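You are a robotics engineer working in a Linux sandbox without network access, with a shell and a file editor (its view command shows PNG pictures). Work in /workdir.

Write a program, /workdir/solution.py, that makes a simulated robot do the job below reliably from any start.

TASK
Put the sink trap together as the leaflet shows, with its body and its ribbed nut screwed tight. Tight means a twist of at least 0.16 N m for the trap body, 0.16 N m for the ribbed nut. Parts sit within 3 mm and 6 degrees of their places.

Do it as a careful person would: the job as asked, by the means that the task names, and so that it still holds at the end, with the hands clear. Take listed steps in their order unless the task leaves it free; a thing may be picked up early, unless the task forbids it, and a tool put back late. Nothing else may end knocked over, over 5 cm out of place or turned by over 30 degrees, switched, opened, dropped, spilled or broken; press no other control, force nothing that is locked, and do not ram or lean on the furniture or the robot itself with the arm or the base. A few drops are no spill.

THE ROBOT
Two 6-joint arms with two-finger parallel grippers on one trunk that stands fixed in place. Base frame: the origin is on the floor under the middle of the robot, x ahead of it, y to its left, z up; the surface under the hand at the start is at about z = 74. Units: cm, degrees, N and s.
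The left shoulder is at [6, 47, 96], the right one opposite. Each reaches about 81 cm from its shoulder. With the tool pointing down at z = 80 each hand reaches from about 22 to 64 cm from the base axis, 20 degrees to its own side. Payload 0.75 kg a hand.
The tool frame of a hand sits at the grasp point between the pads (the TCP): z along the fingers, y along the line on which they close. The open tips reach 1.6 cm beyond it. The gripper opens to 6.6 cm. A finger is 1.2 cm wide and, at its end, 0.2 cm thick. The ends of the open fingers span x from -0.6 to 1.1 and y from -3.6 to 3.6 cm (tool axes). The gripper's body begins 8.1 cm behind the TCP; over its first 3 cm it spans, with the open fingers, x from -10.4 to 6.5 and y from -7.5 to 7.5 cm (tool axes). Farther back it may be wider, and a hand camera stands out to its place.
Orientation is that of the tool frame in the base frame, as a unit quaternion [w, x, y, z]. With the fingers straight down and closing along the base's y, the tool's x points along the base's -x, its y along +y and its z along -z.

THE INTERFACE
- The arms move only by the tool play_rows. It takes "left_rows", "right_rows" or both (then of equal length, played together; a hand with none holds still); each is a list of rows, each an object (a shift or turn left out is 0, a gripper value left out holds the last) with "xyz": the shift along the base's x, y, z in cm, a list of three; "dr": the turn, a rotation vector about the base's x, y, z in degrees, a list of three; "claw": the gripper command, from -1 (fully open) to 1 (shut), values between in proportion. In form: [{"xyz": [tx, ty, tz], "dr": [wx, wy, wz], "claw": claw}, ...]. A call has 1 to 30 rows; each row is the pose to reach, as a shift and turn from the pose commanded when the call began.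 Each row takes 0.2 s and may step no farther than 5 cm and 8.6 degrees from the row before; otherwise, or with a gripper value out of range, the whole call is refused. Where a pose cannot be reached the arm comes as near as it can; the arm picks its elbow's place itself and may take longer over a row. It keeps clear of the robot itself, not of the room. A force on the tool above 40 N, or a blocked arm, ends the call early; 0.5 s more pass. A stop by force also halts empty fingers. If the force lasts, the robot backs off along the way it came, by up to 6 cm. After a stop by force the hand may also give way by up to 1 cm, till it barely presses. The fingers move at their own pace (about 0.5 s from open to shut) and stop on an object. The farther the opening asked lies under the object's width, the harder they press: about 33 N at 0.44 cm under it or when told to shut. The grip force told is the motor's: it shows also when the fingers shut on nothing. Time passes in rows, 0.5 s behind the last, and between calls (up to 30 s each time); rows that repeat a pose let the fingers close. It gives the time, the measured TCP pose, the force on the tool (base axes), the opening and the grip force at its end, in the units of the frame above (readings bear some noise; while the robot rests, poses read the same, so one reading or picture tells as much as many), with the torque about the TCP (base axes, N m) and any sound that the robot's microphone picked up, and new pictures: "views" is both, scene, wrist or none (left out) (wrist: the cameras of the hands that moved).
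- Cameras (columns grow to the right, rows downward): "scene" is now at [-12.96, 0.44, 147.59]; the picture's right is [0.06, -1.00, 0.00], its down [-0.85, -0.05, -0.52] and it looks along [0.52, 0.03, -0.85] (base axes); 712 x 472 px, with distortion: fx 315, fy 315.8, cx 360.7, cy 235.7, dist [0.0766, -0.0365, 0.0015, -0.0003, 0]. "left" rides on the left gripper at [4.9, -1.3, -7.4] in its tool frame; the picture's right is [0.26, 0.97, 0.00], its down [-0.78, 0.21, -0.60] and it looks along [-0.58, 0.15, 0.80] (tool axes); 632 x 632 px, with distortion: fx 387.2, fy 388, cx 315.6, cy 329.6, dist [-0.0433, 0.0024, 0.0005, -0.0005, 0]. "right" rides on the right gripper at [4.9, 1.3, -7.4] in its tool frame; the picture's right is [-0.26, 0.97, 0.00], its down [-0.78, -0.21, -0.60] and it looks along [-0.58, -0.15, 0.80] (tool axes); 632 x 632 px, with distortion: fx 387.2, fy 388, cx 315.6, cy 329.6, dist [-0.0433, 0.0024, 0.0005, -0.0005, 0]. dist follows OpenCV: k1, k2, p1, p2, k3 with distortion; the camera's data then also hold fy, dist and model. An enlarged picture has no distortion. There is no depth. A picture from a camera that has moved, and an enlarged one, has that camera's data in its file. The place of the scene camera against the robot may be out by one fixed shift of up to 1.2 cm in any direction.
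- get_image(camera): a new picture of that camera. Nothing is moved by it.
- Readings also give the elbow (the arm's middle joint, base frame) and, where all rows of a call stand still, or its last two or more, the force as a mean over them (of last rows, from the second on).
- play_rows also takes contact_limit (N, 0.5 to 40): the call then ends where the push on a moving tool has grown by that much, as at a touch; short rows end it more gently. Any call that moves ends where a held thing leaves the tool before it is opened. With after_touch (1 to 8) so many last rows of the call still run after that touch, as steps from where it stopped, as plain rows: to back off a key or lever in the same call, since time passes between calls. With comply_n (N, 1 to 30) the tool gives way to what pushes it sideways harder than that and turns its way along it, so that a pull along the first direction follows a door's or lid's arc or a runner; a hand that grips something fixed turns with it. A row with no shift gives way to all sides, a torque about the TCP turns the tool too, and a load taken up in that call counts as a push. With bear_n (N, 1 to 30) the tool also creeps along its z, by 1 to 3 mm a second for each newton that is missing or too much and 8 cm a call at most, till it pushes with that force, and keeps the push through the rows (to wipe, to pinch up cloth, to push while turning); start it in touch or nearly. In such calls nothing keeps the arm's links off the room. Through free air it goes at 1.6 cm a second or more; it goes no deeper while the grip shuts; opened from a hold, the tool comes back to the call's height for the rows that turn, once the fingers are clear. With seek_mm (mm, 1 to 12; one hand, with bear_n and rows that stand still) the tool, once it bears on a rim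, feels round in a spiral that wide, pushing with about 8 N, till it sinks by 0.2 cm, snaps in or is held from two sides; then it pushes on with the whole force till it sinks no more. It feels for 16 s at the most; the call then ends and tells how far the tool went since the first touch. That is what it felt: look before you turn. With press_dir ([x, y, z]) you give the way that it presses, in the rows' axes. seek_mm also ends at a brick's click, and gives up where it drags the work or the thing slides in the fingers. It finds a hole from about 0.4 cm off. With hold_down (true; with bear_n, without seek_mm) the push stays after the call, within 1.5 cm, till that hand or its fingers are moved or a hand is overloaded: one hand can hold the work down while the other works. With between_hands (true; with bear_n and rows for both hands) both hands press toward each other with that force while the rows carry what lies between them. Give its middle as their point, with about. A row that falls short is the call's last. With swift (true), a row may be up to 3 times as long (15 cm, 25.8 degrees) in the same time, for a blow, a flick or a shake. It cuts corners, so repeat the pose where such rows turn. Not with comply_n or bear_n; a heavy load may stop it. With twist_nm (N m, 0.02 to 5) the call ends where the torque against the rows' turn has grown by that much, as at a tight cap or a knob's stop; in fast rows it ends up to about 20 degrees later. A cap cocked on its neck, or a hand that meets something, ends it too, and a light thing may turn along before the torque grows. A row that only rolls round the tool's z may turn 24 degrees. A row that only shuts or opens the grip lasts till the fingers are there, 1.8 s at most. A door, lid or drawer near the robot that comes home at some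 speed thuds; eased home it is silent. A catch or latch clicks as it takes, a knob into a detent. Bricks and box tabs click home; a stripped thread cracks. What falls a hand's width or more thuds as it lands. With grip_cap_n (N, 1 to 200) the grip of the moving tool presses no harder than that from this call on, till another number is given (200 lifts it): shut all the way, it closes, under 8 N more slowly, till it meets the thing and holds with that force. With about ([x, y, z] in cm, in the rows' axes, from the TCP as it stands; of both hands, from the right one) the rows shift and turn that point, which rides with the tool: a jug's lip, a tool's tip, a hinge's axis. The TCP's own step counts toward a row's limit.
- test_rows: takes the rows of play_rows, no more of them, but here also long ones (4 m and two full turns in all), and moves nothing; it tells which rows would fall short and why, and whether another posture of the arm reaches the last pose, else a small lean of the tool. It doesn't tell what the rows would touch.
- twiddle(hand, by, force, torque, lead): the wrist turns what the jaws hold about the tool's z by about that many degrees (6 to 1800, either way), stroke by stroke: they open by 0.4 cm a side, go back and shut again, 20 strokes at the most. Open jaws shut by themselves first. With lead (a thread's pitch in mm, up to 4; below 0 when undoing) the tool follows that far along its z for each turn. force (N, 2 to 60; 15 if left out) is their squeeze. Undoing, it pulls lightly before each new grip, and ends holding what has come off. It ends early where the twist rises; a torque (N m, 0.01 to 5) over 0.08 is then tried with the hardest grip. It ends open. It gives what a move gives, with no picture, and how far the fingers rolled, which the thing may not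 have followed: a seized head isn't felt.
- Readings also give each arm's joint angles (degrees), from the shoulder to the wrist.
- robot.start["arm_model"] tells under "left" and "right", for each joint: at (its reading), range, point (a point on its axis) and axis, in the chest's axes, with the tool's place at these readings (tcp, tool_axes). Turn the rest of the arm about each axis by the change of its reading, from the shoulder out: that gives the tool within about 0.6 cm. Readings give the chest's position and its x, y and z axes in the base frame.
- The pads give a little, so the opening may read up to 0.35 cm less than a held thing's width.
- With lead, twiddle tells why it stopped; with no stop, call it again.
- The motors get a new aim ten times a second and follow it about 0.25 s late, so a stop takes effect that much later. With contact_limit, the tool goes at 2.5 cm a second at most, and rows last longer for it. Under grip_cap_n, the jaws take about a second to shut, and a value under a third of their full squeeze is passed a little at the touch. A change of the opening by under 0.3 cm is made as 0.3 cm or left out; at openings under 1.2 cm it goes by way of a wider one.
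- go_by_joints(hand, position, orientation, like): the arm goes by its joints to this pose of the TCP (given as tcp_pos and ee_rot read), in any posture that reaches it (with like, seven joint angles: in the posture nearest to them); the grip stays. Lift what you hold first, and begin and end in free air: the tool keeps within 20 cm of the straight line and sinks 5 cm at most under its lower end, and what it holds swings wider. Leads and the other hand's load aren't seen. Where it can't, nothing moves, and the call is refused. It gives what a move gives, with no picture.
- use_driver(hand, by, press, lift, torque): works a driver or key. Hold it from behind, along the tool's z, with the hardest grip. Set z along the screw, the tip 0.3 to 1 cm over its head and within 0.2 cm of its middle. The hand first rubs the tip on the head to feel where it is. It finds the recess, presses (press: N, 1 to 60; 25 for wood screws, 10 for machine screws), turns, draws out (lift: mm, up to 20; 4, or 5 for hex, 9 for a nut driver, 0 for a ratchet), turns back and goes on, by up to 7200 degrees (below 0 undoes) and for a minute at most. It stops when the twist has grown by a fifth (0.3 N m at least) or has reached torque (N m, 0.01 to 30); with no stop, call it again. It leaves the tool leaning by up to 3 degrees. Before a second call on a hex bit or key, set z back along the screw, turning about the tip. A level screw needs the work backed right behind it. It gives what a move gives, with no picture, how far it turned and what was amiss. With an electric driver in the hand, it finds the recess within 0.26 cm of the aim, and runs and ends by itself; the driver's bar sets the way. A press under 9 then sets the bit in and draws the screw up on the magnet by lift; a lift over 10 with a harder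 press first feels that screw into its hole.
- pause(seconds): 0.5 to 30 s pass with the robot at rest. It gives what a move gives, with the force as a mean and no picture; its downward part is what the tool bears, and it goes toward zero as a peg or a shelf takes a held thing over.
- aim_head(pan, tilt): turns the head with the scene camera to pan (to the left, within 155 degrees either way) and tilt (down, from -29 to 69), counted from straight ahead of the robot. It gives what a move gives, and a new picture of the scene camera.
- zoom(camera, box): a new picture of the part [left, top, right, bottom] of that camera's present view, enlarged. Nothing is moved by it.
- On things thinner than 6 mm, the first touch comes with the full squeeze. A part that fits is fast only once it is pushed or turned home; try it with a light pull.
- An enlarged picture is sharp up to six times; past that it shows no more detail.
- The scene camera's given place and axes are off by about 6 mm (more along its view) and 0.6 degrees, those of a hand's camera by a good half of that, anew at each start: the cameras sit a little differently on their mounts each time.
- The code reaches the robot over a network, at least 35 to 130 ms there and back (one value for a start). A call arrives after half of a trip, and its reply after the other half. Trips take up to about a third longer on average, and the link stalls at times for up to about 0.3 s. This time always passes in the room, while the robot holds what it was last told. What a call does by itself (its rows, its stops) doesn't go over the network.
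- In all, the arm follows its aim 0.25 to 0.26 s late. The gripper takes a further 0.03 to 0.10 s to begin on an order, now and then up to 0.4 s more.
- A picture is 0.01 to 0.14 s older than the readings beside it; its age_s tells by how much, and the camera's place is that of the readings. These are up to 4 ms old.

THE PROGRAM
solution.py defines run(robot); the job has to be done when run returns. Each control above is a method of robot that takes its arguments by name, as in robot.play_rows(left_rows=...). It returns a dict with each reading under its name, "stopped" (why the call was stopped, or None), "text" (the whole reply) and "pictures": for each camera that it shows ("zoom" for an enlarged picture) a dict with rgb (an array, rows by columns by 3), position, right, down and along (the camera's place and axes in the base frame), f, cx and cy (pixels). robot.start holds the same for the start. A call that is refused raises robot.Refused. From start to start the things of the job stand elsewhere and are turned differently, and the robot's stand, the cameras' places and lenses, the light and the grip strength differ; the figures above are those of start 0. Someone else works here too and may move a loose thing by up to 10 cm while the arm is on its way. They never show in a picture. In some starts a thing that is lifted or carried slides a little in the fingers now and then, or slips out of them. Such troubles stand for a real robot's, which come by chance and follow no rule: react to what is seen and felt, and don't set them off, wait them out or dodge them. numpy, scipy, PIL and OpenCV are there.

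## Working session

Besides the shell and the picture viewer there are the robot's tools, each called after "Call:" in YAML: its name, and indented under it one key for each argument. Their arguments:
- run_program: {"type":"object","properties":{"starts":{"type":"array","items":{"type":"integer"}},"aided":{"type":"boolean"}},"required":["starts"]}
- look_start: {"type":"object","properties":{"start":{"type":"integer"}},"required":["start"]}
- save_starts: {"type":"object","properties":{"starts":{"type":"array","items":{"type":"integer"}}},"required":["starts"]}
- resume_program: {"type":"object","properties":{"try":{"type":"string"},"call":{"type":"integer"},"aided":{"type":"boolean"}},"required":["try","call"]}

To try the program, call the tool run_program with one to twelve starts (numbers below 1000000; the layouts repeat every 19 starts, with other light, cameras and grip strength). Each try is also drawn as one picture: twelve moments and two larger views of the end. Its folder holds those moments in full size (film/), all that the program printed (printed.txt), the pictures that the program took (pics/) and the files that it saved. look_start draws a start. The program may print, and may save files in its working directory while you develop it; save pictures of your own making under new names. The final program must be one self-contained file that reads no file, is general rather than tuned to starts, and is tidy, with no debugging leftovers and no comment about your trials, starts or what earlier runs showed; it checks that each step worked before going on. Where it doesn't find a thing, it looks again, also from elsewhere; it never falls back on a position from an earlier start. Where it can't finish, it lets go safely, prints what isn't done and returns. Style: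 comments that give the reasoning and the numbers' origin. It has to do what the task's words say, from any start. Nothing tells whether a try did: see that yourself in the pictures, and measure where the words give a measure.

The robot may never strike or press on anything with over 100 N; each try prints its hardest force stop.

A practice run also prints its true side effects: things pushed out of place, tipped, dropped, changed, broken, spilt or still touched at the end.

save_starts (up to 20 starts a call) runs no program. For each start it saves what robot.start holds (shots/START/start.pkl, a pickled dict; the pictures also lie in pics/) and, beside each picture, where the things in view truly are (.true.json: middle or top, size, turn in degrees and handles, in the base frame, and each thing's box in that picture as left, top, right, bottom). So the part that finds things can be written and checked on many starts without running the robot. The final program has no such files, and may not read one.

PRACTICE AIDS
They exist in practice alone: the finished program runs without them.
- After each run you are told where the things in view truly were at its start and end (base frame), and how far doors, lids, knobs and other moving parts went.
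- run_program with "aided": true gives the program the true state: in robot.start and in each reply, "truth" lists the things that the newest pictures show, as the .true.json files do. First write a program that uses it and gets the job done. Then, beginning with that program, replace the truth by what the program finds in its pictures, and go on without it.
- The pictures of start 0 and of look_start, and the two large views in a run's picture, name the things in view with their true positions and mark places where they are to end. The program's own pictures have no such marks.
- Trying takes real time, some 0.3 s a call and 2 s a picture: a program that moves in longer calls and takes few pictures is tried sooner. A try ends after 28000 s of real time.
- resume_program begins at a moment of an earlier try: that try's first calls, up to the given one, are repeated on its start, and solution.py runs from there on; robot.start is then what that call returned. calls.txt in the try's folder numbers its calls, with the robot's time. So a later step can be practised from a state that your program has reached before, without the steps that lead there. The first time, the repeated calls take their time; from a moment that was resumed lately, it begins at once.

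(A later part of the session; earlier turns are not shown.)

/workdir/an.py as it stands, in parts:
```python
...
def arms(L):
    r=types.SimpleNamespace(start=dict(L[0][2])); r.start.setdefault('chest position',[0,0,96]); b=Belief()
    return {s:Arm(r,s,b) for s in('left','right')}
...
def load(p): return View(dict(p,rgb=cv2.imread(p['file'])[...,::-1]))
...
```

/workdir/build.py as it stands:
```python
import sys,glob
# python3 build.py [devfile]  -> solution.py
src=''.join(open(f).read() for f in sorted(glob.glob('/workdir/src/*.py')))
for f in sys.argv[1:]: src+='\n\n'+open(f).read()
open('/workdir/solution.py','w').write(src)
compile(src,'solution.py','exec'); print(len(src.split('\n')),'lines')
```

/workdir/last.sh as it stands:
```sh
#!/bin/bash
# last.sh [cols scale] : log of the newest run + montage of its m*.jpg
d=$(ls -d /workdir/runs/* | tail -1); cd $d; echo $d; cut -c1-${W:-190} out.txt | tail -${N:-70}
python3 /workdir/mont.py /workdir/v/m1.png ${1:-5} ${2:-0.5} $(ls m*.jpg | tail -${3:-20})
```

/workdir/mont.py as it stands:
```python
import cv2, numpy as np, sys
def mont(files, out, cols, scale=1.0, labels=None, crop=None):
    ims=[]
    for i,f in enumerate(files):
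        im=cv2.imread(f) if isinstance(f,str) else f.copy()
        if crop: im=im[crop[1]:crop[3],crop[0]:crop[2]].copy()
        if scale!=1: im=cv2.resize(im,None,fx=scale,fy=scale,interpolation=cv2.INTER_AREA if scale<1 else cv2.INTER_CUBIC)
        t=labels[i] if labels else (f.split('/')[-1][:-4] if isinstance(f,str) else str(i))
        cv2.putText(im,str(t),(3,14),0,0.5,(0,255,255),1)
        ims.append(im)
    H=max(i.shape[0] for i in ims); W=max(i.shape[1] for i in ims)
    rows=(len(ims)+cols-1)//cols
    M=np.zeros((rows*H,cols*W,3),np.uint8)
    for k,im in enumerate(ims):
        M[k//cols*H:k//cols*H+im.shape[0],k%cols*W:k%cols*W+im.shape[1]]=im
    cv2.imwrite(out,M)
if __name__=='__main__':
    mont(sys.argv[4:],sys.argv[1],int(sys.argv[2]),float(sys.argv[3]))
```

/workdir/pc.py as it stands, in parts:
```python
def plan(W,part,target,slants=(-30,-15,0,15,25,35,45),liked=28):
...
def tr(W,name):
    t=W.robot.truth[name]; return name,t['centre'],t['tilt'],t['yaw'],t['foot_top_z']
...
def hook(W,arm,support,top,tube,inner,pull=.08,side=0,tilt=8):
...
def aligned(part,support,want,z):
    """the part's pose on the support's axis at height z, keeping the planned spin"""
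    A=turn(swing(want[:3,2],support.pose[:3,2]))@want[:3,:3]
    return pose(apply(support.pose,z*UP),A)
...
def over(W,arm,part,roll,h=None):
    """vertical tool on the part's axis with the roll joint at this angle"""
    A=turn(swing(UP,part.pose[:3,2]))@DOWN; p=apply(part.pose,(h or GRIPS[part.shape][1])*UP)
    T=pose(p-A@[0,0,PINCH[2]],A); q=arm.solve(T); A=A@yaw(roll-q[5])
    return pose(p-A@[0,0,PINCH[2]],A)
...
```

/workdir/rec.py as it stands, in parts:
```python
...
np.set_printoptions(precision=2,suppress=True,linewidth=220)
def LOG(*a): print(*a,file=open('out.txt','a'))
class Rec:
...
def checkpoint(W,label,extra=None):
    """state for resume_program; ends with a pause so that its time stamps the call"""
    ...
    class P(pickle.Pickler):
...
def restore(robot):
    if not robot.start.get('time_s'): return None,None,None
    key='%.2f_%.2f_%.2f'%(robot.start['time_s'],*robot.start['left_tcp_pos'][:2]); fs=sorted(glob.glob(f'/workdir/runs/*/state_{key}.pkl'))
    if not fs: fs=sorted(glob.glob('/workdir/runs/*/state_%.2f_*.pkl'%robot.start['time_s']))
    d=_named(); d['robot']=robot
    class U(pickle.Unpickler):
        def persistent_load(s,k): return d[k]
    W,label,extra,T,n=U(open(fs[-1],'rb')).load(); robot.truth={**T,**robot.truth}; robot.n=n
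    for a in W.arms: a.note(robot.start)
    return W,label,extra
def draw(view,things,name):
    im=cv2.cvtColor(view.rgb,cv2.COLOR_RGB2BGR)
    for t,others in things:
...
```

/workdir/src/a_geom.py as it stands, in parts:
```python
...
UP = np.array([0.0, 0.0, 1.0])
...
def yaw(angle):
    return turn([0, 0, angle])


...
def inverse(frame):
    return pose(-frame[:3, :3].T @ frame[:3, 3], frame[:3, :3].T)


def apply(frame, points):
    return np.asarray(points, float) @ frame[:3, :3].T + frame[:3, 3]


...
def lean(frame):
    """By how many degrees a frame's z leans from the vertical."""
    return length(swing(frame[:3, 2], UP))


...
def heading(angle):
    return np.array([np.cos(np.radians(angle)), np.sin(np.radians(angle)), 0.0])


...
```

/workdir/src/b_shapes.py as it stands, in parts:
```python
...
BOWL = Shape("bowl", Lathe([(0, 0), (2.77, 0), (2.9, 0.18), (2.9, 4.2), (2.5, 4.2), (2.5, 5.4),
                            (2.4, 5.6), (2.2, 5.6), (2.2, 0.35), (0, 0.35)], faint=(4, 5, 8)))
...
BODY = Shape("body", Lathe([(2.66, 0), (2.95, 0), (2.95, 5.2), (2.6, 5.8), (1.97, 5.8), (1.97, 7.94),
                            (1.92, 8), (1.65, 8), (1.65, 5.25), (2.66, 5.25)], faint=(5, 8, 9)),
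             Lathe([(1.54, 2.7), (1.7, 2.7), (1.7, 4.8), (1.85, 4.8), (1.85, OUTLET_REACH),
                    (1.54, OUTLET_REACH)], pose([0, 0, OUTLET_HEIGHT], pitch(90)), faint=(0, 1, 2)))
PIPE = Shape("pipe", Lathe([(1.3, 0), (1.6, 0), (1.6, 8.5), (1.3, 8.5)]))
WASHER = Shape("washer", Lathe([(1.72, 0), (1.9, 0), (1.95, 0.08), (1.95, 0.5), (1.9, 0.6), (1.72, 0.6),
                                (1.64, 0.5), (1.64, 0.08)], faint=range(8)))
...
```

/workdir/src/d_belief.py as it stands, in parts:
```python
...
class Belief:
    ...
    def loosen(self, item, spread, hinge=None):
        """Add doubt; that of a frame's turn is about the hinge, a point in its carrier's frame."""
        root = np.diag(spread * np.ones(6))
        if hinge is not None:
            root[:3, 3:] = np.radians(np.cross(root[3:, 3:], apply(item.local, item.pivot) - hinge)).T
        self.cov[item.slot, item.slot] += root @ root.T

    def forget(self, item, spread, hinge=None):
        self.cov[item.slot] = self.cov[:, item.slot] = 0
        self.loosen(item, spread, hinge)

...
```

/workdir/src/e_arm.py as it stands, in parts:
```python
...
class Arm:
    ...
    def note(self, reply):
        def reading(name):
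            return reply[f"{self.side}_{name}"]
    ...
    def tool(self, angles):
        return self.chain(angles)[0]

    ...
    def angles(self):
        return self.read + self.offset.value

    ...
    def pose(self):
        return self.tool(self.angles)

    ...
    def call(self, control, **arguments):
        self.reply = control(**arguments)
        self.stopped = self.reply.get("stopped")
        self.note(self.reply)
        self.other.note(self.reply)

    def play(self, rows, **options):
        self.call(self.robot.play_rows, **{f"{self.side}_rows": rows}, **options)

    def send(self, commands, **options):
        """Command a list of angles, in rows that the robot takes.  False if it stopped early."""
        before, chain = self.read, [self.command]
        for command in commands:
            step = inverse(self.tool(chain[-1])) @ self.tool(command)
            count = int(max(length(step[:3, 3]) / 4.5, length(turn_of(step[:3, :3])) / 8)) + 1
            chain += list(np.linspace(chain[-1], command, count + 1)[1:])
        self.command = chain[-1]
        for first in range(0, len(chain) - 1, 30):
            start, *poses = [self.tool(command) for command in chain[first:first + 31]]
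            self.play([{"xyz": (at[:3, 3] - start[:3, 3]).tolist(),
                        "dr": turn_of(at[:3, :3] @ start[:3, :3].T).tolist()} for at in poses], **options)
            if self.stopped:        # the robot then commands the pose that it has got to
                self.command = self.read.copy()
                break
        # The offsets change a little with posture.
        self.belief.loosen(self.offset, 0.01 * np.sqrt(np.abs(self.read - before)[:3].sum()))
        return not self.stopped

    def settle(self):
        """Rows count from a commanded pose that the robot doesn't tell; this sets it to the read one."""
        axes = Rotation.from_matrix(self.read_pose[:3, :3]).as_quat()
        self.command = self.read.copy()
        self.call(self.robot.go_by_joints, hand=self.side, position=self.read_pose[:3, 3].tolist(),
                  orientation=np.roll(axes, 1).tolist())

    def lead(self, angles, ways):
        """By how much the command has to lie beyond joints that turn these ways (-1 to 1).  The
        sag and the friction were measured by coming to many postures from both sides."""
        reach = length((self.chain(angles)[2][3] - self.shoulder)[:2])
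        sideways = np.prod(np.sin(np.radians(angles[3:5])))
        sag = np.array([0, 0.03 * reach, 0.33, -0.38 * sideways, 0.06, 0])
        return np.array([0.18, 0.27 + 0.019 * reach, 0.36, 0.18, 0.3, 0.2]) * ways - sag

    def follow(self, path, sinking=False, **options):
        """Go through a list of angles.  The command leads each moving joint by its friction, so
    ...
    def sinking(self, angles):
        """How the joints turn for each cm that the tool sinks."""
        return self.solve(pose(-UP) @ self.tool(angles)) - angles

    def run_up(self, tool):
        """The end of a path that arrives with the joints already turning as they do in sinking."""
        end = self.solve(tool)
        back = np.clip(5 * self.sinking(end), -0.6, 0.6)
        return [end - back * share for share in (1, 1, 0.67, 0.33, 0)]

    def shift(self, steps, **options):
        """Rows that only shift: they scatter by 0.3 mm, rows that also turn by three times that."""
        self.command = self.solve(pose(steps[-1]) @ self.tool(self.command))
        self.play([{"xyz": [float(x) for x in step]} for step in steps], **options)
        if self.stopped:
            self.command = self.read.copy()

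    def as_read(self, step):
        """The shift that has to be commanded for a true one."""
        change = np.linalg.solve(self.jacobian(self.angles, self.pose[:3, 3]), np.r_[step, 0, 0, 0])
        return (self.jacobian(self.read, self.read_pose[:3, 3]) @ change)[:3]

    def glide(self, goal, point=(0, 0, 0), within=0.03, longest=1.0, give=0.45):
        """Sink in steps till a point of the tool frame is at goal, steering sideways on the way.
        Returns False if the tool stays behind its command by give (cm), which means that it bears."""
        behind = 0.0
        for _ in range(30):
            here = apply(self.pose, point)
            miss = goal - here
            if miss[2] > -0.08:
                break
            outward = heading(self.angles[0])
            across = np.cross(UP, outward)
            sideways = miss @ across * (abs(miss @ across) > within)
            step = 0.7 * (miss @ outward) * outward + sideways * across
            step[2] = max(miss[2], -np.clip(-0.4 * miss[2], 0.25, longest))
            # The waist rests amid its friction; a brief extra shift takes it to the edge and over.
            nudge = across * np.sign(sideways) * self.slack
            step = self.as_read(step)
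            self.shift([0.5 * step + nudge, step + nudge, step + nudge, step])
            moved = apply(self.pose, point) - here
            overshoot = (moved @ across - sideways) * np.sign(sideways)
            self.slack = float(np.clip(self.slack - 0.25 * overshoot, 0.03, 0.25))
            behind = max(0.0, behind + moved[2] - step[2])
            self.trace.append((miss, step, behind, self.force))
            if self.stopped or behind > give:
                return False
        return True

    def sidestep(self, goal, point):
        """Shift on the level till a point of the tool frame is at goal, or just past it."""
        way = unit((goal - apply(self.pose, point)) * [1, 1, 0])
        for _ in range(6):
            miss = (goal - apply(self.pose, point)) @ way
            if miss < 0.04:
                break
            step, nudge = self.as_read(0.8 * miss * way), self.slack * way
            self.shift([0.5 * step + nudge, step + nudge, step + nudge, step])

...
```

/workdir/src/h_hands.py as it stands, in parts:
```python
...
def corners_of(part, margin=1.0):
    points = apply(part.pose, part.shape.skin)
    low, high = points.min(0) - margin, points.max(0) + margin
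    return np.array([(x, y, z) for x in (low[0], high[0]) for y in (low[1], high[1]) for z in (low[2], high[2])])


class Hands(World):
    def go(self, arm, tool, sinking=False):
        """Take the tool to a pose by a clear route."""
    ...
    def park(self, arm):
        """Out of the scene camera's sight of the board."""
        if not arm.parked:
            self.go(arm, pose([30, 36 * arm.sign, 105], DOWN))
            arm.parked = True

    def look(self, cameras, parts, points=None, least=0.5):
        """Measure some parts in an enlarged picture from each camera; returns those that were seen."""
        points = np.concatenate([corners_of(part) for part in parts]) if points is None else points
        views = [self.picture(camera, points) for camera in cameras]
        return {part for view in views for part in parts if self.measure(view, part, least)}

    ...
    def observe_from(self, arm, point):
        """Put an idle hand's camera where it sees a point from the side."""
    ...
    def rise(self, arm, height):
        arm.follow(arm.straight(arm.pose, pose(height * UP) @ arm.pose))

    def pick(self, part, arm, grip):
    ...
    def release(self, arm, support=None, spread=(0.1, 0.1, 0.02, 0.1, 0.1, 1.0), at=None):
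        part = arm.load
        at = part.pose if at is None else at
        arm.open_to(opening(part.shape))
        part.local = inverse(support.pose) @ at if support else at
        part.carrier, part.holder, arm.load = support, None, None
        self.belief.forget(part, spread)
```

```bash
cd /workdir && python3 - <<'E'
s=open('src/e_arm.py').read()
a=s.index("    def glide(self"); b=s.index("    def sidestep(self")
s=s[:a]+'''    def behind(self):
        """How far the tool stays above where its command would sink it in free air.  Each cm of
        that is a push of about 10 N, and it is far steadier than the force reading."""
        ways = np.sign(self.sinking(self.angles))
        return self.read_pose[2, 3] - self.tool(self.command - self.lead(self.read, ways))[2, 3]

    def glide(self, goal, point=(0, 0, 0), within=0.03, longest=1.0, give=0.45):
        """Sink in steps till a point of the tool frame is at goal, steering sideways on the way.
        Returns False if the tool stays behind its command by give (cm), which means that it bears."""
        for _ in range(30):
            here = apply(self.pose, point)
            miss = goal - here
            if miss[2] > -0.08:
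                break
            outward = heading(self.angles[0])
            across = np.cross(UP, outward)
            sideways = miss @ across * (abs(miss @ across) > within)
            step = 0.7 * (miss @ outward) * outward + sideways * across
            step[2] = min(max(miss[2], -np.clip(-0.4 * miss[2], 0.25, longest)) + 0.7 * self.behind(), -0.12)
            # The waist rests amid its friction; a brief extra shift takes it to the edge and over.
            nudge = across * np.sign(sideways) * self.slack
            step = self.as_read(step)
            self.shift([0.5 * step + nudge, step + nudge, step + nudge, step])
            overshoot = ((apply(self.pose, point) - here) @ across - sideways) * np.sign(sideways)
            self.slack = float(np.clip(self.slack - 0.25 * overshoot, 0.03, 0.25))
            self.trace.append((miss, step, self.behind(), self.force))
            if self.stopped or self.behind() > give:
                return False
        return True

'''+s[b:]
open('src/e_arm.py','w').write(s)
E
cat > p8.py <<'E'
def probe(robot):
    W,label,_=restore(robot); P=W.parts; part=P[PIPE]; body=P[BODY]; bowl=P[BOWL]; body.fitted=True
    if label=='screwed':
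        W.park(W.arms[0]); W.park(W.arms[1])
        arm,grip,part.want=plan(W,part,body.pose@pose(7*UP))
        W.pick(part,arm,grip); LOG('width',arm.width); W.rise(arm,1.5); W.look([arm.camera],[part])
        checkpoint(W,'pipe held')
    arm=part.holder; top=8; support=body
    T=lambda z: aligned(part,support,part.want,z)@inverse(part.local)
    W.go(arm,T(top+2),sinking=True)
    if arm.other.parked: W.observe_from(arm.other,apply(support.pose,top*UP))
    pts=np.r_[corners_of(part,.5),apply(support.pose,[(x,y,top-6) for x in(-3.3,3.3) for y in(-3.3,3.3)])]
    W.look([arm.camera,arm.other.camera],[part,support],pts)
    for k in range(8):
        arm.follow(arm.run_up(T(top+1.3)),sinking=True)
        pt=part.local[:3,3]; arm.glide(apply(T(top+.25),pt),pt)
        W.look([arm.camera,arm.other.camera],[part,support],pts)
        A=yaw(arm.angles[0]); LOG('before',(part.pose[:3,3]-apply(support.pose,top*UP))@A,'lean',lean(inverse(support.pose)@part.pose))
        pt=part.local[:3,3]; ok=arm.glide(apply(T(top-.6),pt),pt)
        W.look([arm.other.camera],[part,support],pts)
        LOG('after',ok,(part.pose[:3,3]-apply(support.pose,top*UP))@A,tr(W,'pipe'),tr(W,'body'),tr(W,'bowl'))
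        if ok: break
        W.belief.loosen(bowl,[.05,.05,0,0,0,0])
    if ok:
        ok=arm.glide(apply(T(top-3.2),pt),pt,within=.1); W.look([arm.other.camera],[part,support],pts)
        LOG('deep',ok,(inverse(support.pose)@part.pose)[:3,3],tr(W,'pipe'),tr(W,'body'),tr(W,'bowl'))
        W.release(arm,support,[.03,.03,.3,1,1,1]); W.look([arm.other.camera],[part,support],pts); LOG(tr(W,'pipe'),part.local[:3,3])
        W.rise(arm,5); W.look([arm.camera,arm.other.camera],[part,support],pts); LOG(tr(W,'pipe'),part.local[:3,3]); part.fitted=True
        checkpoint(W,'pipe')
E
python3 build.py rec.py pc.py p8.py
```

```text
1375 lines
```

Call:
resume_program:
  try: "030_start19"
  call: 254
  aided: true

```text
start 19: the program crashed; ended at 455 s after 3 calls; force stops 0; side effects: none; picture: runs/031_start19/film.png
truly, at the start (base frame, cm): dirt basket middle [37.0, 23.5, 78.2], turned -110.0 degrees; trap seal middle [29.5, 11.5, 75.8], turned -90.0 degrees; inlet pipe middle [50.6, 2.9, 79.0], turned 33.0 degrees; pipe washer middle [29.5, -18.5, 75.9], turned -90.0 degrees; waste socket middle [49.8, -4.6, 76.8], turned 69.0 degrees; waste grid middle [39.1, -20.7, 75.7], turned 122.0 degrees; waste stopper middle [40.8, -41.9, 76.4], turned 60.0 degrees; trap body middle [37.2, 7.7, 77.4], turned -85.0 degrees; ribbed nut middle [48.6, -31.0, 75.9], turned 177.0 degrees; trap bowl middle [42.0, -3.5, 77.6], turned -90.0 degrees; prep board middle [38.0, -3.5, 74.8], turned -90.0 degrees; leaflet middle [67.9, 5.2, 87.3], turned -92.0 degrees
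truly, at the end (base frame, cm): trap seal middle [33.7, -0.8, 79.2], turned 113.0 degrees; inlet pipe middle [50.6, 2.9, 79.0], turned 33.0 degrees; pipe washer middle [29.5, -18.5, 75.9], turned -90.0 degrees; waste socket middle [49.8, -4.6, 76.8], turned 69.0 degrees; waste grid middle [39.1, -20.7, 75.7], turned 122.0 degrees; waste stopper middle [40.8, -41.9, 76.4], turned 60.0 degrees; trap body middle [33.6, -2.3, 83.4], turned -97.0 degrees; ribbed nut middle [48.6, -31.0, 75.9], turned 177.0 degrees; prep board middle [38.0, -3.5, 74.8], turned -90.0 degrees; trap bowl middle [33.8, -0.8, 77.6], turned -70.0 degrees; leaflet middle [67.9, 5.2, 87.3], turned -92.0 degrees
Traceback (most recent call last):
  File "solution.py", line 1258, in run
    try: probe(robot)
         ~~~~~^^^^^^^
  File "solution.py", line 1349, in probe
    W.park(W.arms[0]); W.park(W.arms[1])
    ~~~~~~^^^^^^^^^^^
  File "solution.py", line 1076, in park
    self.go(arm, pose([30, 36 * arm.sign, 105], DOWN))
    ~~~~~~~^^^^^^^^^^^^^^^^^^^^^^^^^^^^^^^^^^^^^^^^^^^
  File "solution.py", line 1071, in go
    raise Trouble(f"the arm was stopped: {arm.stopped}")
<run_path>.Trouble: the arm was stopped: it fell short
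```

```bash
cd /workdir && W=260 N=100 ./last.sh 5 0.45 15
```

```text
/workdir/runs/031_start19cut: out.txt: No such file or directory
ls: cannot access 'm*.jpg': No such file or directory
Traceback (most recent call last):
  File "/workdir/mont.py", line 18, in <module>
    mont(sys.argv[4:],sys.argv[1],int(sys.argv[2]),float(sys.argv[3]))
    ~~~~^^^^^^^^^^^^^^^^^^^^^^^^^^^^^^^^^^^^^^^^^^^^^^^^^^^^^^^^^^^^^^
  File "/workdir/mont.py", line 11, in mont
    H=max(i.shape[0] for i in ims); W=max(i.shape[1] for i in ims)
ValueError: max() iterable argument is empty
```

View /workdir/v/m1.png

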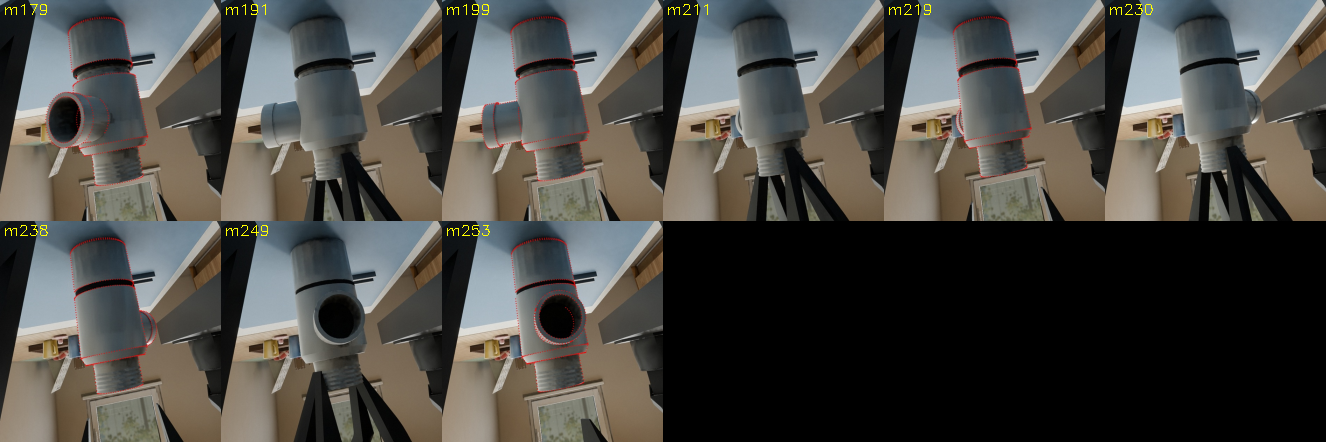

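```bash
cd /workdir && python3 - <<'E'
import pickle
L=pickle.load(open('runs/031_start19/log.pkl','rb'))
for n,k,r in L[0:]:
    print('---',n,{a:(b if not isinstance(b,list) or len(b)<5 else (len(b),b[-1])) for a,b in k.items()})
    print('\n'.join(l for l in r['text'].split('\n') if not l.startswith('right_') and not l.startswith('chest') and not l.startswith('head'))[:700])
E
python3 an.py 031 left 0 5
```

```text
--- start {}
time_s: 446.5
left_tcp_pos: [34.07, -1.31, 91.96]
left_ee_rot: [0.016, 0.911, 0.413, 0.005]
left_force: [5.8, -9.3, 2.1]
left_mean force: [5.6, -9.72, 2.07]
left_torque: [0.29, 0.12, 0.0]
left_gripper_width: 5.54
left_grasp_force: 0.1
left_joint angles: [60.0, 44.4, 0.0, 48.2, -0.5, 85.5, -71.2]
left_elbow: [18.6, 25.1, 113.3]
--- play_rows {'left_rows': (30, {'xyz': [-4.257510820276526, 37.35890633429745, 13.33673406507853], 'dr': [-2.913195718015263, 2.920086255806791, 132.4950248463595]})}
time_s: 453.1
left_tcp_pos: [30.13, 35.76, 106.43]
left_ee_rot: [0.011, -0.011, 1.0, 0.01]
left_force: [6.7, -3.3, 3.6]
left_torque: [-0.14, -0.25, -0.03]
left_gripper_width: 5.54
left_grasp_force: 0.1
left_joint angles: [26.2, -18.0, 0.0, 107.9, -1.6, 89.5, 27.4]
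left_elbow: [2.81, 48.61, 126.4]
left joints allow a turn about the tool's z of: [200.0, -140.0]
--- play_rows {'left_rows': [{'xyz': [0.0, 0.0, 0.0], 'dr': [0.0, 0.0, 0.0]}, {'xyz': [0.30887980164985507, -0.19783974190604425, -0.15695110203880347], 'dr': [0.13198948939671173, 0.05941872567230153, -0.38232770697483087]}]}
time_s: 454.0
left_tcp_pos: [30.11, 35.77, 106.42]
left_ee_rot: [0.011, -0.012, 1.0, 0.01]
left_force: [-0.7, 1.2, -1.0]
left_torque: [0.08, 0.12, 0.0]
left_gripper_width: 5.54
left_grasp_force: 0.1
left_joint angles: [26.2, -18.0, 0.0, 108.0, -1.6, 89.5, 27.5]
left_elbow: [2.81, 48.61, 126.4]
left joints allow a turn about the tool's z of: [200.0, -140.0]
--- go_by_joints {'hand': 'left', 'position': [30.11024737656546, 35.76951426270015, 106.42137577469248], 'orientation': [0.010622120721861755, -0.011787621251667314, 0.9998214415255074, 0.010261949252155213]}
time_s: 454.8
left_tcp_pos: [30.1, 35.76, 106.42]
left_ee_rot: [0.011, -0.011, 1.0, 0.011]
left_force: [-0.8, -1.2, 3.4]
left_torque: [0.01, 0.02, 0.01]
left_gripper_width: 5.54
left_grasp_force: 0.0
left_joint angles: [26.2, -18.0, 0.0, 108.0, -1.6, 89.5, 27.5]
left_elbow: [2.81, 48.61, 126.4]
0 start 446.5 1 [0. 0. 0.]  | [34.07 -1.31 91.96] [-60.    44.38  48.23   0.45  85.53  71.2 ] [ 5.6  -9.72  2.07] [0.29 0.12 0.  ] 5.54 0.1 
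1 play_ 453.1 30 [-4.26 37.36 13.34]  | [ 30.13  35.76 106.43] [ 33.84 -62.35  59.72   1.16   3.93 -98.61] [ 6.7 -3.3  3.6] [-0.14 -0.25 -0.03] 5.54 0.1 
2 play_ 454.0 2 [ 0.31 -0.2  -0.16]  | [ 30.11  35.77 106.42] [ 0.   -0.04  0.05 -0.   -0.01 -0.11] [-0.7  1.2 -1. ] [0.08 0.12 0.  ] 5.54 0.1 
3 go_by 454.8 1 [0. 0. 0.]  | [ 30.1   35.76 106.42] [-0.06  0.01 -0.    0.04  0.02  0.03] [-0.8 -1.2  3.4] [0.01 0.02 0.01] 5.54 0.0 
```

```bash
cd /workdir && python3 - <<'E'
s=open('src/e_arm.py').read()
a=s.index("    def settle(self"); b=s.index("    def lead(self")
s=s[:a]+'''    def settle(self):
        """Rows count from a commanded pose that the robot doesn't tell at the start or after a
        stop.  This sets it outright, to what holds the arm where it is."""
        self.command, stopped = self.read + self.lead(self.read, 0), self.stopped
        tool = self.tool(self.command)
        self.call(self.robot.go_by_joints, hand=self.side, position=tool[:3, 3].tolist(),
                  orientation=np.roll(Rotation.from_matrix(tool[:3, :3]).as_quat(), 1).tolist())
        self.stopped = stopped

'''+s[b:]
s=s.replace("""            if self.stopped:        # the robot then commands the pose that it has got to
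                self.command = self.read.copy()
                break
""","""            if self.stopped:
                break
""")
s=s.replace("""        self.play([{"xyz": [float(x) for x in step]} for step in steps], **options)
        if self.stopped:
            self.command = self.read.copy()
""","""        self.play([{"xyz": [float(x) for x in step]} for step in steps], **options)
""")
s=s.replace("""{f"{self.side}_rows": rows}, **options)
""","""{f"{self.side}_rows": rows}, **options)
        if self.stopped:
            self.settle()
""")
open('src/e_arm.py','w').write(s)
s=open('rec.py').read()
s=s.replace("    for a in W.arms: a.note(robot.start)\n","    for a in W.arms: a.note(robot.start)\n    if RESYNC:\n        for a in W.arms: a.settle()\n")
s=s.replace("def LOG(","RESYNC=True\ndef LOG(")
open('rec.py','w').write(s)
E
python3 build.py rec.py pc.py p8.py
```

```text
1379 lines
```

Call:
resume_program:
  try: "030_start19"
  call: 254
  aided: true

```text
start 19: the program ran to its end; ended at 516 s after 44 calls; force stops 0; side effects: none; picture: runs/032_start19/film.png
truly, at the start (base frame, cm): dirt basket middle [37.0, 23.5, 78.2], turned -110.0 degrees; trap seal middle [29.5, 11.5, 75.8], turned -90.0 degrees; inlet pipe middle [50.6, 2.9, 79.0], turned 33.0 degrees; pipe washer middle [29.5, -18.5, 75.9], turned -90.0 degrees; waste socket middle [49.8, -4.6, 76.8], turned 69.0 degrees; waste grid middle [39.1, -20.7, 75.7], turned 122.0 degrees; waste stopper middle [40.8, -41.9, 76.4], turned 60.0 degrees; trap body middle [37.2, 7.7, 77.4], turned -85.0 degrees; ribbed nut middle [48.6, -31.0, 75.9], turned 177.0 degrees; trap bowl middle [42.0, -3.5, 77.6], turned -90.0 degrees; prep board middle [38.0, -3.5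, 74.8], turned -90.0 degrees; leaflet middle [67.9, 5.2, 87.3], turned -92.0 degrees
truly, at the end (base frame, cm): dirt basket middle [33.9, -0.9, 78.6], turned -88.0 degrees; trap seal middle [33.8, -0.9, 79.2], turned 113.0 degrees; inlet pipe middle [33.8, -0.9, 89.4], turned 27.0 degrees; pipe washer middle [29.5, -18.5, 75.9], turned -90.0 degrees; waste socket middle [49.8, -4.6, 76.8], turned 69.0 degrees; waste grid middle [39.1, -20.7, 75.7], turned 122.0 degrees; waste stopper middle [40.8, -41.9, 76.4], turned 60.0 degrees; trap body middle [33.7, -2.3, 83.4], turned -97.0 degrees; ribbed nut middle [48.6, -31.0, 75.9], turned 177.0 degrees; trap bowl middle [33.8, -0.9, 77.6], turned -70.0 degrees; prep board middle [38.0, -3.5, 74.8], turned -90.0 degrees; leaflet middle [67.9, 5.2, 87.3], turned -92.0 degrees
```

```bash
cd /workdir && W=260 N=100 ./last.sh 5 0.45 15
```

```text
/workdir/runs/032_start19
plan pipe 0.18641700350450208 left (25, 300, 30, 1)
   m 263 left pipe + 0.77/2 [-0.  0. -0.] rot 0.0 lean 0.0 [50.59  2.95 74.79]
   m 265 left pipe + 0.76/3 [-0.  0. -0.] rot 0.0 lean 0.0 [50.59  2.95 74.79]
   glide 271 True 0,-8,-465(-26|2) 5,17,-344(-11|3) 1,2,-241(-8|4) -7,1,-140(-15|3) 7,-1,-72(-22|3) 6,-1,-26(-18|3) END 4,-1,11 slack 0.04
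width 3.08
   m 274 left pipe + 0.72/0 [ 0.03 -0.02  0.03] rot 0.2 lean 0.2 [50.58  3.1  76.17]
== checkpoint pipe held t 485.1 n 275
   m 279 left pipe + 0.76/3 [-0.    0.    0.02] rot 0.2 lean 0.6 [33.8  -0.77 89.09]
   m 279 left body + 0.63/1 [-0.01 -0.    0.  ] rot 0.1 lean 0.3 [33.84 -0.75 79.42]
   m 279 right pipe + 0.89/4 [-0.    0.02  0.02] rot 0.0 lean 0.7 [33.81 -0.74 89.08]
   m 279 right body + 0.67/2 [-0.   -0.01 -0.  ] rot 0.1 lean 0.2 [33.83 -0.76 79.42]
   glide 282 True 8,22,-67(-24|4) 2,-3,-28(-10|3) END 2,-8,0 slack 0.05
   m 284 left pipe + 0.72/1 [-0. -0.  0.] rot 0.1 lean 0.5 [33.88 -0.73 87.67]
   m 284 left body + 0.62/2 [-0.  0.  0.] rot 0.0 lean 0.2 [33.83 -0.76 79.42]
   m 284 right pipe + 0.81/5 [ 0.01 -0.01 -0.02] rot 0.0 lean 0.5 [33.89 -0.74 87.65]
   m 284 right body + 0.68/1 [-0. -0.  0.] rot 0.0 lean 0.2 [33.82 -0.76 79.42]
before [-0.01  0.07  0.23] lean 0.3253085442726855
   glide 286 True 0,-7,-83(-18|3) -3,-7,-35(-15|2) END 0,-3,-1 slack 0.07
   m 287 right pipe + 0.87/13 [ 0.01 -0.02 -0.  ] rot 0.1 lean 0.7 [33.86 -0.78 86.82]
   m 287 right body + 0.68/1 [-0. -0.  0.] rot 0.0 lean 0.3 [33.82 -0.75 79.42]
after True [ 0.01  0.04 -0.6 ] ('pipe', [33.9, -0.9, 91.0], 1, 27.0, [86.8, 95.3]) ('body', [33.6, -2.3, 83.4], 0, -97.0, [79.4, 87.4]) ('bowl', [33.8, -0.8, 77.6], 0, -70.0, [74.8, 80.4])
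   glide 291 False -2,-3,-260(-17|3) -3,-4,-148(9|9) -13,-5,-103(44|12) -32,-3,-103(53|12) END -27,-3,-101 slack 0.07
   m 292 right pipe + 0.89/12 [-0.    0.01  0.  ] rot 0.1 lean 0.6 [33.98 -0.97 85.23]
   m 292 right body - 0.66/46 [0. 0. 0.] rot 0.0 lean 0.2 [33.82 -0.76 79.42]
deep False [0.17 0.17 5.81] ('pipe', [33.9, -1.0, 89.5], 1, 27.0, [85.2, 93.7]) ('body', [33.7, -2.4, 83.4], 0, -96.0, [79.3, 87.4]) ('bowl', [33.8, -0.9, 77.6], 0, -70.0, [74.8, 80.4])
   m 294 right pipe + 0.88/18 [-0.05  0.09 -0.04] rot 0.1 lean 0.5 [33.93 -0.87 85.19]
   m 294 right body + 0.66/11 [-0. -0. -0.] rot 0.0 lean 0.1 [33.83 -0.77 79.42]
('pipe', [33.8, -0.9, 89.4], 0, 27.0, [85.2, 93.7]) [0.07 0.11 5.78]
   m 297 left pipe + 0.79/2 [-0.02 -0.01 -0.  ] rot 0.2 lean 0.3 [33.89 -0.87 85.19]
   m 297 left body + 0.66/4 [-0.  0.  0.] rot 0.0 lean 0.1 [33.83 -0.77 79.42]
   m 297 right pipe + 0.85/4 [-0.    0.01  0.02] rot 0.0 lean 0.4 [33.89 -0.86 85.19]
   m 297 right body + 0.68/8 [-0. -0. -0.] rot 0.0 lean 0.1 [33.83 -0.77 79.42]
('pipe', [33.8, -0.9, 89.4], 0, 27.0, [85.2, 93.7]) [0.07 0.07 5.78]
== checkpoint pipe t 516.0 n 298
```

View /workdir/v/m1.png

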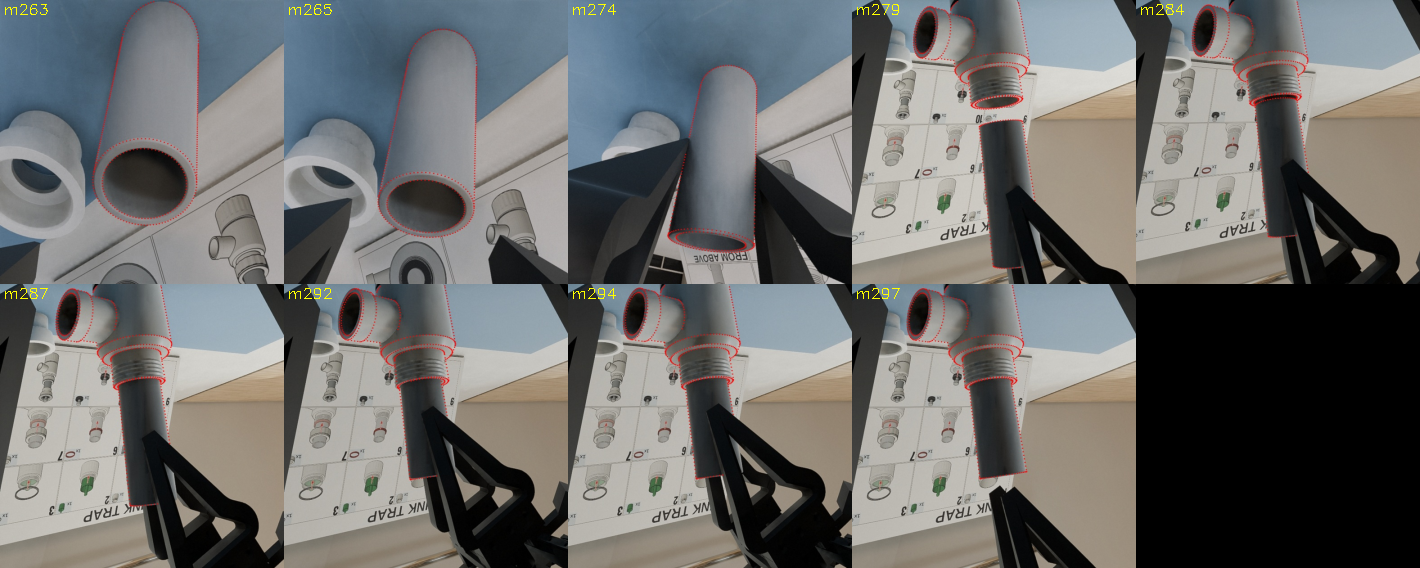

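```bash
cd /workdir && cat > p9.py <<'E'
def probe(robot):
    W,label,_=restore(robot); P=W.parts; part=P[WASHER]; pipe=P[PIPE]; body=P[BODY]
    if label=='pipe':
        W.park(W.arms[0]); W.park(W.arms[1])
        arm,grip,part.want=plan(W,part,pipe.pose@pose(8.6*UP),slants=(0,10,20),liked=8)
        W.pick(part,arm,grip); LOG('width',arm.width); W.rise(arm,1.5); W.look([arm.camera],[part])
        checkpoint(W,'washer held')
    arm=part.holder
    hook(W,arm,pipe,8.5,1.6,1.64)
    part.local=pose(2.2*UP); W.belief.forget(part,[.05,.05,.1,2,2,2]); W.look([arm.other.camera],[part,pipe]); part.fitted=True
    checkpoint(W,'washer')
E
python3 build.py rec.py pc.py p9.py
```

```text
1361 lines
```

Call:
resume_program:
  try: "032_start19"
  call: 44
  aided: true

```text
start 19: the program crashed; ended at 77 s after 0 calls; force stops 0; side effects: none; picture: runs/033_start19/film.png
truly, at the start (base frame, cm): dirt basket middle [37.0, 23.5, 78.2], turned -110.0 degrees; trap seal middle [29.5, 11.5, 75.8], turned -90.0 degrees; inlet pipe middle [50.6, 2.9, 79.0], turned 33.0 degrees; pipe washer middle [29.5, -18.5, 75.9], turned -90.0 degrees; waste socket middle [49.8, -4.6, 76.8], turned 69.0 degrees; waste grid middle [39.1, -20.7, 75.7], turned 122.0 degrees; waste stopper middle [40.8, -41.9, 76.4], turned 60.0 degrees; trap body middle [37.2, 7.7, 77.4], turned -85.0 degrees; ribbed nut middle [48.6, -31.0, 75.9], turned 177.0 degrees; trap bowl middle [42.0, -3.5, 77.6], turned -90.0 degrees; prep board middle [38.0, -3.5, 74.8], turned -90.0 degrees; leaflet middle [67.9, 5.2, 87.3], turned -92.0 degrees
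truly, at the end (base frame, cm): dirt basket middle [37.0, 23.5, 78.2], turned -110.0 degrees; trap seal middle [29.5, 11.5, 75.8], turned -90.0 degrees; inlet pipe middle [50.6, 2.9, 79.0], turned 33.0 degrees; pipe washer middle [29.5, -18.5, 75.9], turned -90.0 degrees; waste socket middle [49.8, -4.6, 76.8], turned 69.0 degrees; waste grid middle [39.1, -20.7, 75.7], turned 122.0 degrees; waste stopper middle [40.8, -41.9, 76.4], turned 60.0 degrees; trap body middle [37.2, 7.7, 77.4], turned -85.0 degrees; ribbed nut middle [48.6, -31.0, 75.9], turned 177.0 degrees; trap bowl middle [33.9, -1.0, 77.6], turned -60.0 degrees; prep board middle [38.0, -3.5, 74.8], turned -90.0 degrees; leaflet middle [67.9, 5.2, 87.3], turned -92.0 degrees
Traceback (most recent call last):
  File "solution.py", line 1262, in run
    try: probe(robot)
         ~~~~~^^^^^^^
  File "solution.py", line 1351, in probe
    W,label,_=restore(robot); P=W.parts; part=P[WASHER]; pipe=P[PIPE]; body=P[BODY]
              ~~~~~~~^^^^^^^
  File "solution.py", line 1216, in restore
    W,label,extra,T,n=U(open(fs[-1],'rb')).load(); robot.truth={**T,**robot.truth}; robot.n=n
                             ~~^^^^
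IndexError: list index out of range
```

```bash
cd /workdir && tail -3 runs/032_start19/calls.txt | cut -c1-200; W=260 N=100 ./last.sh 5 0.45 15
```

```text
296 514.4 s zoom
297 514.5 s zoom
298 516.0 s pause
/workdir/runs/033_start19cut: out.txt: No such file or directory
ls: cannot access 'm*.jpg': No such file or directory
Traceback (most recent call last):
  File "/workdir/mont.py", line 18, in <module>
    mont(sys.argv[4:],sys.argv[1],int(sys.argv[2]),float(sys.argv[3]))
    ~~~~^^^^^^^^^^^^^^^^^^^^^^^^^^^^^^^^^^^^^^^^^^^^^^^^^^^^^^^^^^^^^^
  File "/workdir/mont.py", line 11, in mont
    H=max(i.shape[0] for i in ims); W=max(i.shape[1] for i in ims)
ValueError: max() iterable argument is empty
```

Call:
resume_program:
  try: "032_start19"
  call: 298
  aided: true

```text
start 19: the program ran to its end; ended at 581 s after 39 calls; force stops 0; side effects: none; picture: runs/034_start19/film.png
truly, at the start (base frame, cm): dirt basket middle [37.0, 23.5, 78.2], turned -110.0 degrees; trap seal middle [29.5, 11.5, 75.8], turned -90.0 degrees; inlet pipe middle [50.6, 2.9, 79.0], turned 33.0 degrees; pipe washer middle [29.5, -18.5, 75.9], turned -90.0 degrees; waste socket middle [49.8, -4.6, 76.8], turned 69.0 degrees; waste grid middle [39.1, -20.7, 75.7], turned 122.0 degrees; waste stopper middle [40.8, -41.9, 76.4], turned 60.0 degrees; trap body middle [37.2, 7.7, 77.4], turned -85.0 degrees; ribbed nut middle [48.6, -31.0, 75.9], turned 177.0 degrees; trap bowl middle [42.0, -3.5, 77.6], turned -90.0 degrees; prep board middle [38.0, -3.5, 74.8], turned -90.0 degrees; leaflet middle [67.9, 5.2, 87.3], turned -92.0 degrees
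truly, at the end (base frame, cm): dirt basket middle [33.9, -0.9, 78.6], turned -88.0 degrees; trap seal middle [33.8, -0.9, 79.2], turned 113.0 degrees; inlet pipe middle [33.9, -0.9, 89.4], turned 27.0 degrees; pipe washer middle [33.9, -0.9, 87.7], turned 60.0 degrees; waste socket middle [49.8, -4.6, 76.8], turned 69.0 degrees; waste grid middle [39.1, -20.7, 75.7], turned 122.0 degrees; waste stopper middle [40.8, -41.9, 76.4], turned 60.0 degrees; trap body middle [33.7, -2.3, 83.4], turned -96.0 degrees; ribbed nut middle [48.6, -31.0, 75.9], turned 177.0 degrees; trap bowl middle [33.9, -0.9, 77.6], turned -70.0 degrees; prep board middle [38.0, -3.5, 74.8], turned -90.0 degrees; leaflet middle [67.9, 5.2, 87.3], turned -92.0 degrees
```

```bash
cd /workdir && W=260 N=100 ./last.sh 5 0.45 15
```

```text
/workdir/runs/034_start19
plan washer 4.323803603357179 right (10, 270, 60, -1)
   m 306 right washer + 0.97/2 [-0.01  0.   -0.  ] rot 0.0 lean 0.0 [ 29.47 -18.55  75.6 ]
   m 308 right washer + 0.95/4 [-0.  0. -0.] rot 0.0 lean 0.0 [ 29.47 -18.55  75.6 ]
   glide 312 True -12,-4,-147(3|4) -8,1,-91(3|4) 7,3,-56(-8|4) 23,3,-22(-12|4) END 25,3,9 slack 0.09
width 0.3
   m 315 right washer + 0.94/5 [-0.07 -0.26 -0.07] rot 5.5 lean 0.5 [ 29.35 -18.65  77.19]
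== checkpoint washer held t 550.0 n 316
   m 321 right washer + 0.87/0 [ 0.  0. -0.] rot 0.1 lean 8.0 [33.59 -0.75 95.53]
   m 321 right pipe + 0.78/8 [-0.03 -0.02 -0.01] rot 0.2 lean 0.2 [33.83 -0.88 85.19]
   m 321 left washer + 0.92/1 [ 0.    0.01 -0.01] rot 0.3 lean 8.3 [33.64 -0.5  95.6 ]
   m 321 left pipe + 0.80/18 [-0.01  0.01  0.01] rot 0.3 lean 0.1 [33.8  -0.86 85.2 ]
   glide 325 True -6,-7,-118(-13|4) 1,-7,-60(-7|4) -2,-8,-32(-16|7) END 0,-0,8 slack 0.09
   m 330 right washer + 0.89/0 [-0. -0.  0.] rot 0.0 lean 8.1 [33.9  -0.93 93.74]
   m 330 right pipe - 0.43/0 [0. 0. 0.] rot 0.0 lean 0.1 [33.8  -0.86 85.2 ]
   m 330 left washer + 0.91/5 [-0.   -0.01  0.03] rot 0.1 lean 8.2 [33.89 -0.94 93.77]
   m 330 left pipe + 0.82/7 [ 0. -0. -0.] rot 0.0 lean 0.1 [33.8  -0.87 85.19]
hooked: far edge along 0.0722520867535339 side -0.011073213436663766 z -0.15229401743592064 lean 8.182278680912725 ('washer', [33.9, -0.9, 94.0], 8, 60.0, [93.4, 94.6]) ('pipe', [34.1, -1.0, 89.5], 2, 27.0, [85.2, 93.8])
('washer', [33.9, -0.9, 87.7], 0, 60.0, [87.4, 88.0]) ('pipe', [33.9, -0.9, 89.4], 0, 27.0, [85.2, 93.7])
   m 336 left washer + 0.96/1 [-0.01 -0.02  0.07] rot 0.2 lean 0.2 [33.8  -0.89 87.46]
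   m 336 left pipe + 0.84/13 [-0.    0.01  0.  ] rot 0.2 lean 0.3 [33.78 -0.85 85.19]
== checkpoint washer t 580.6 n 337
```

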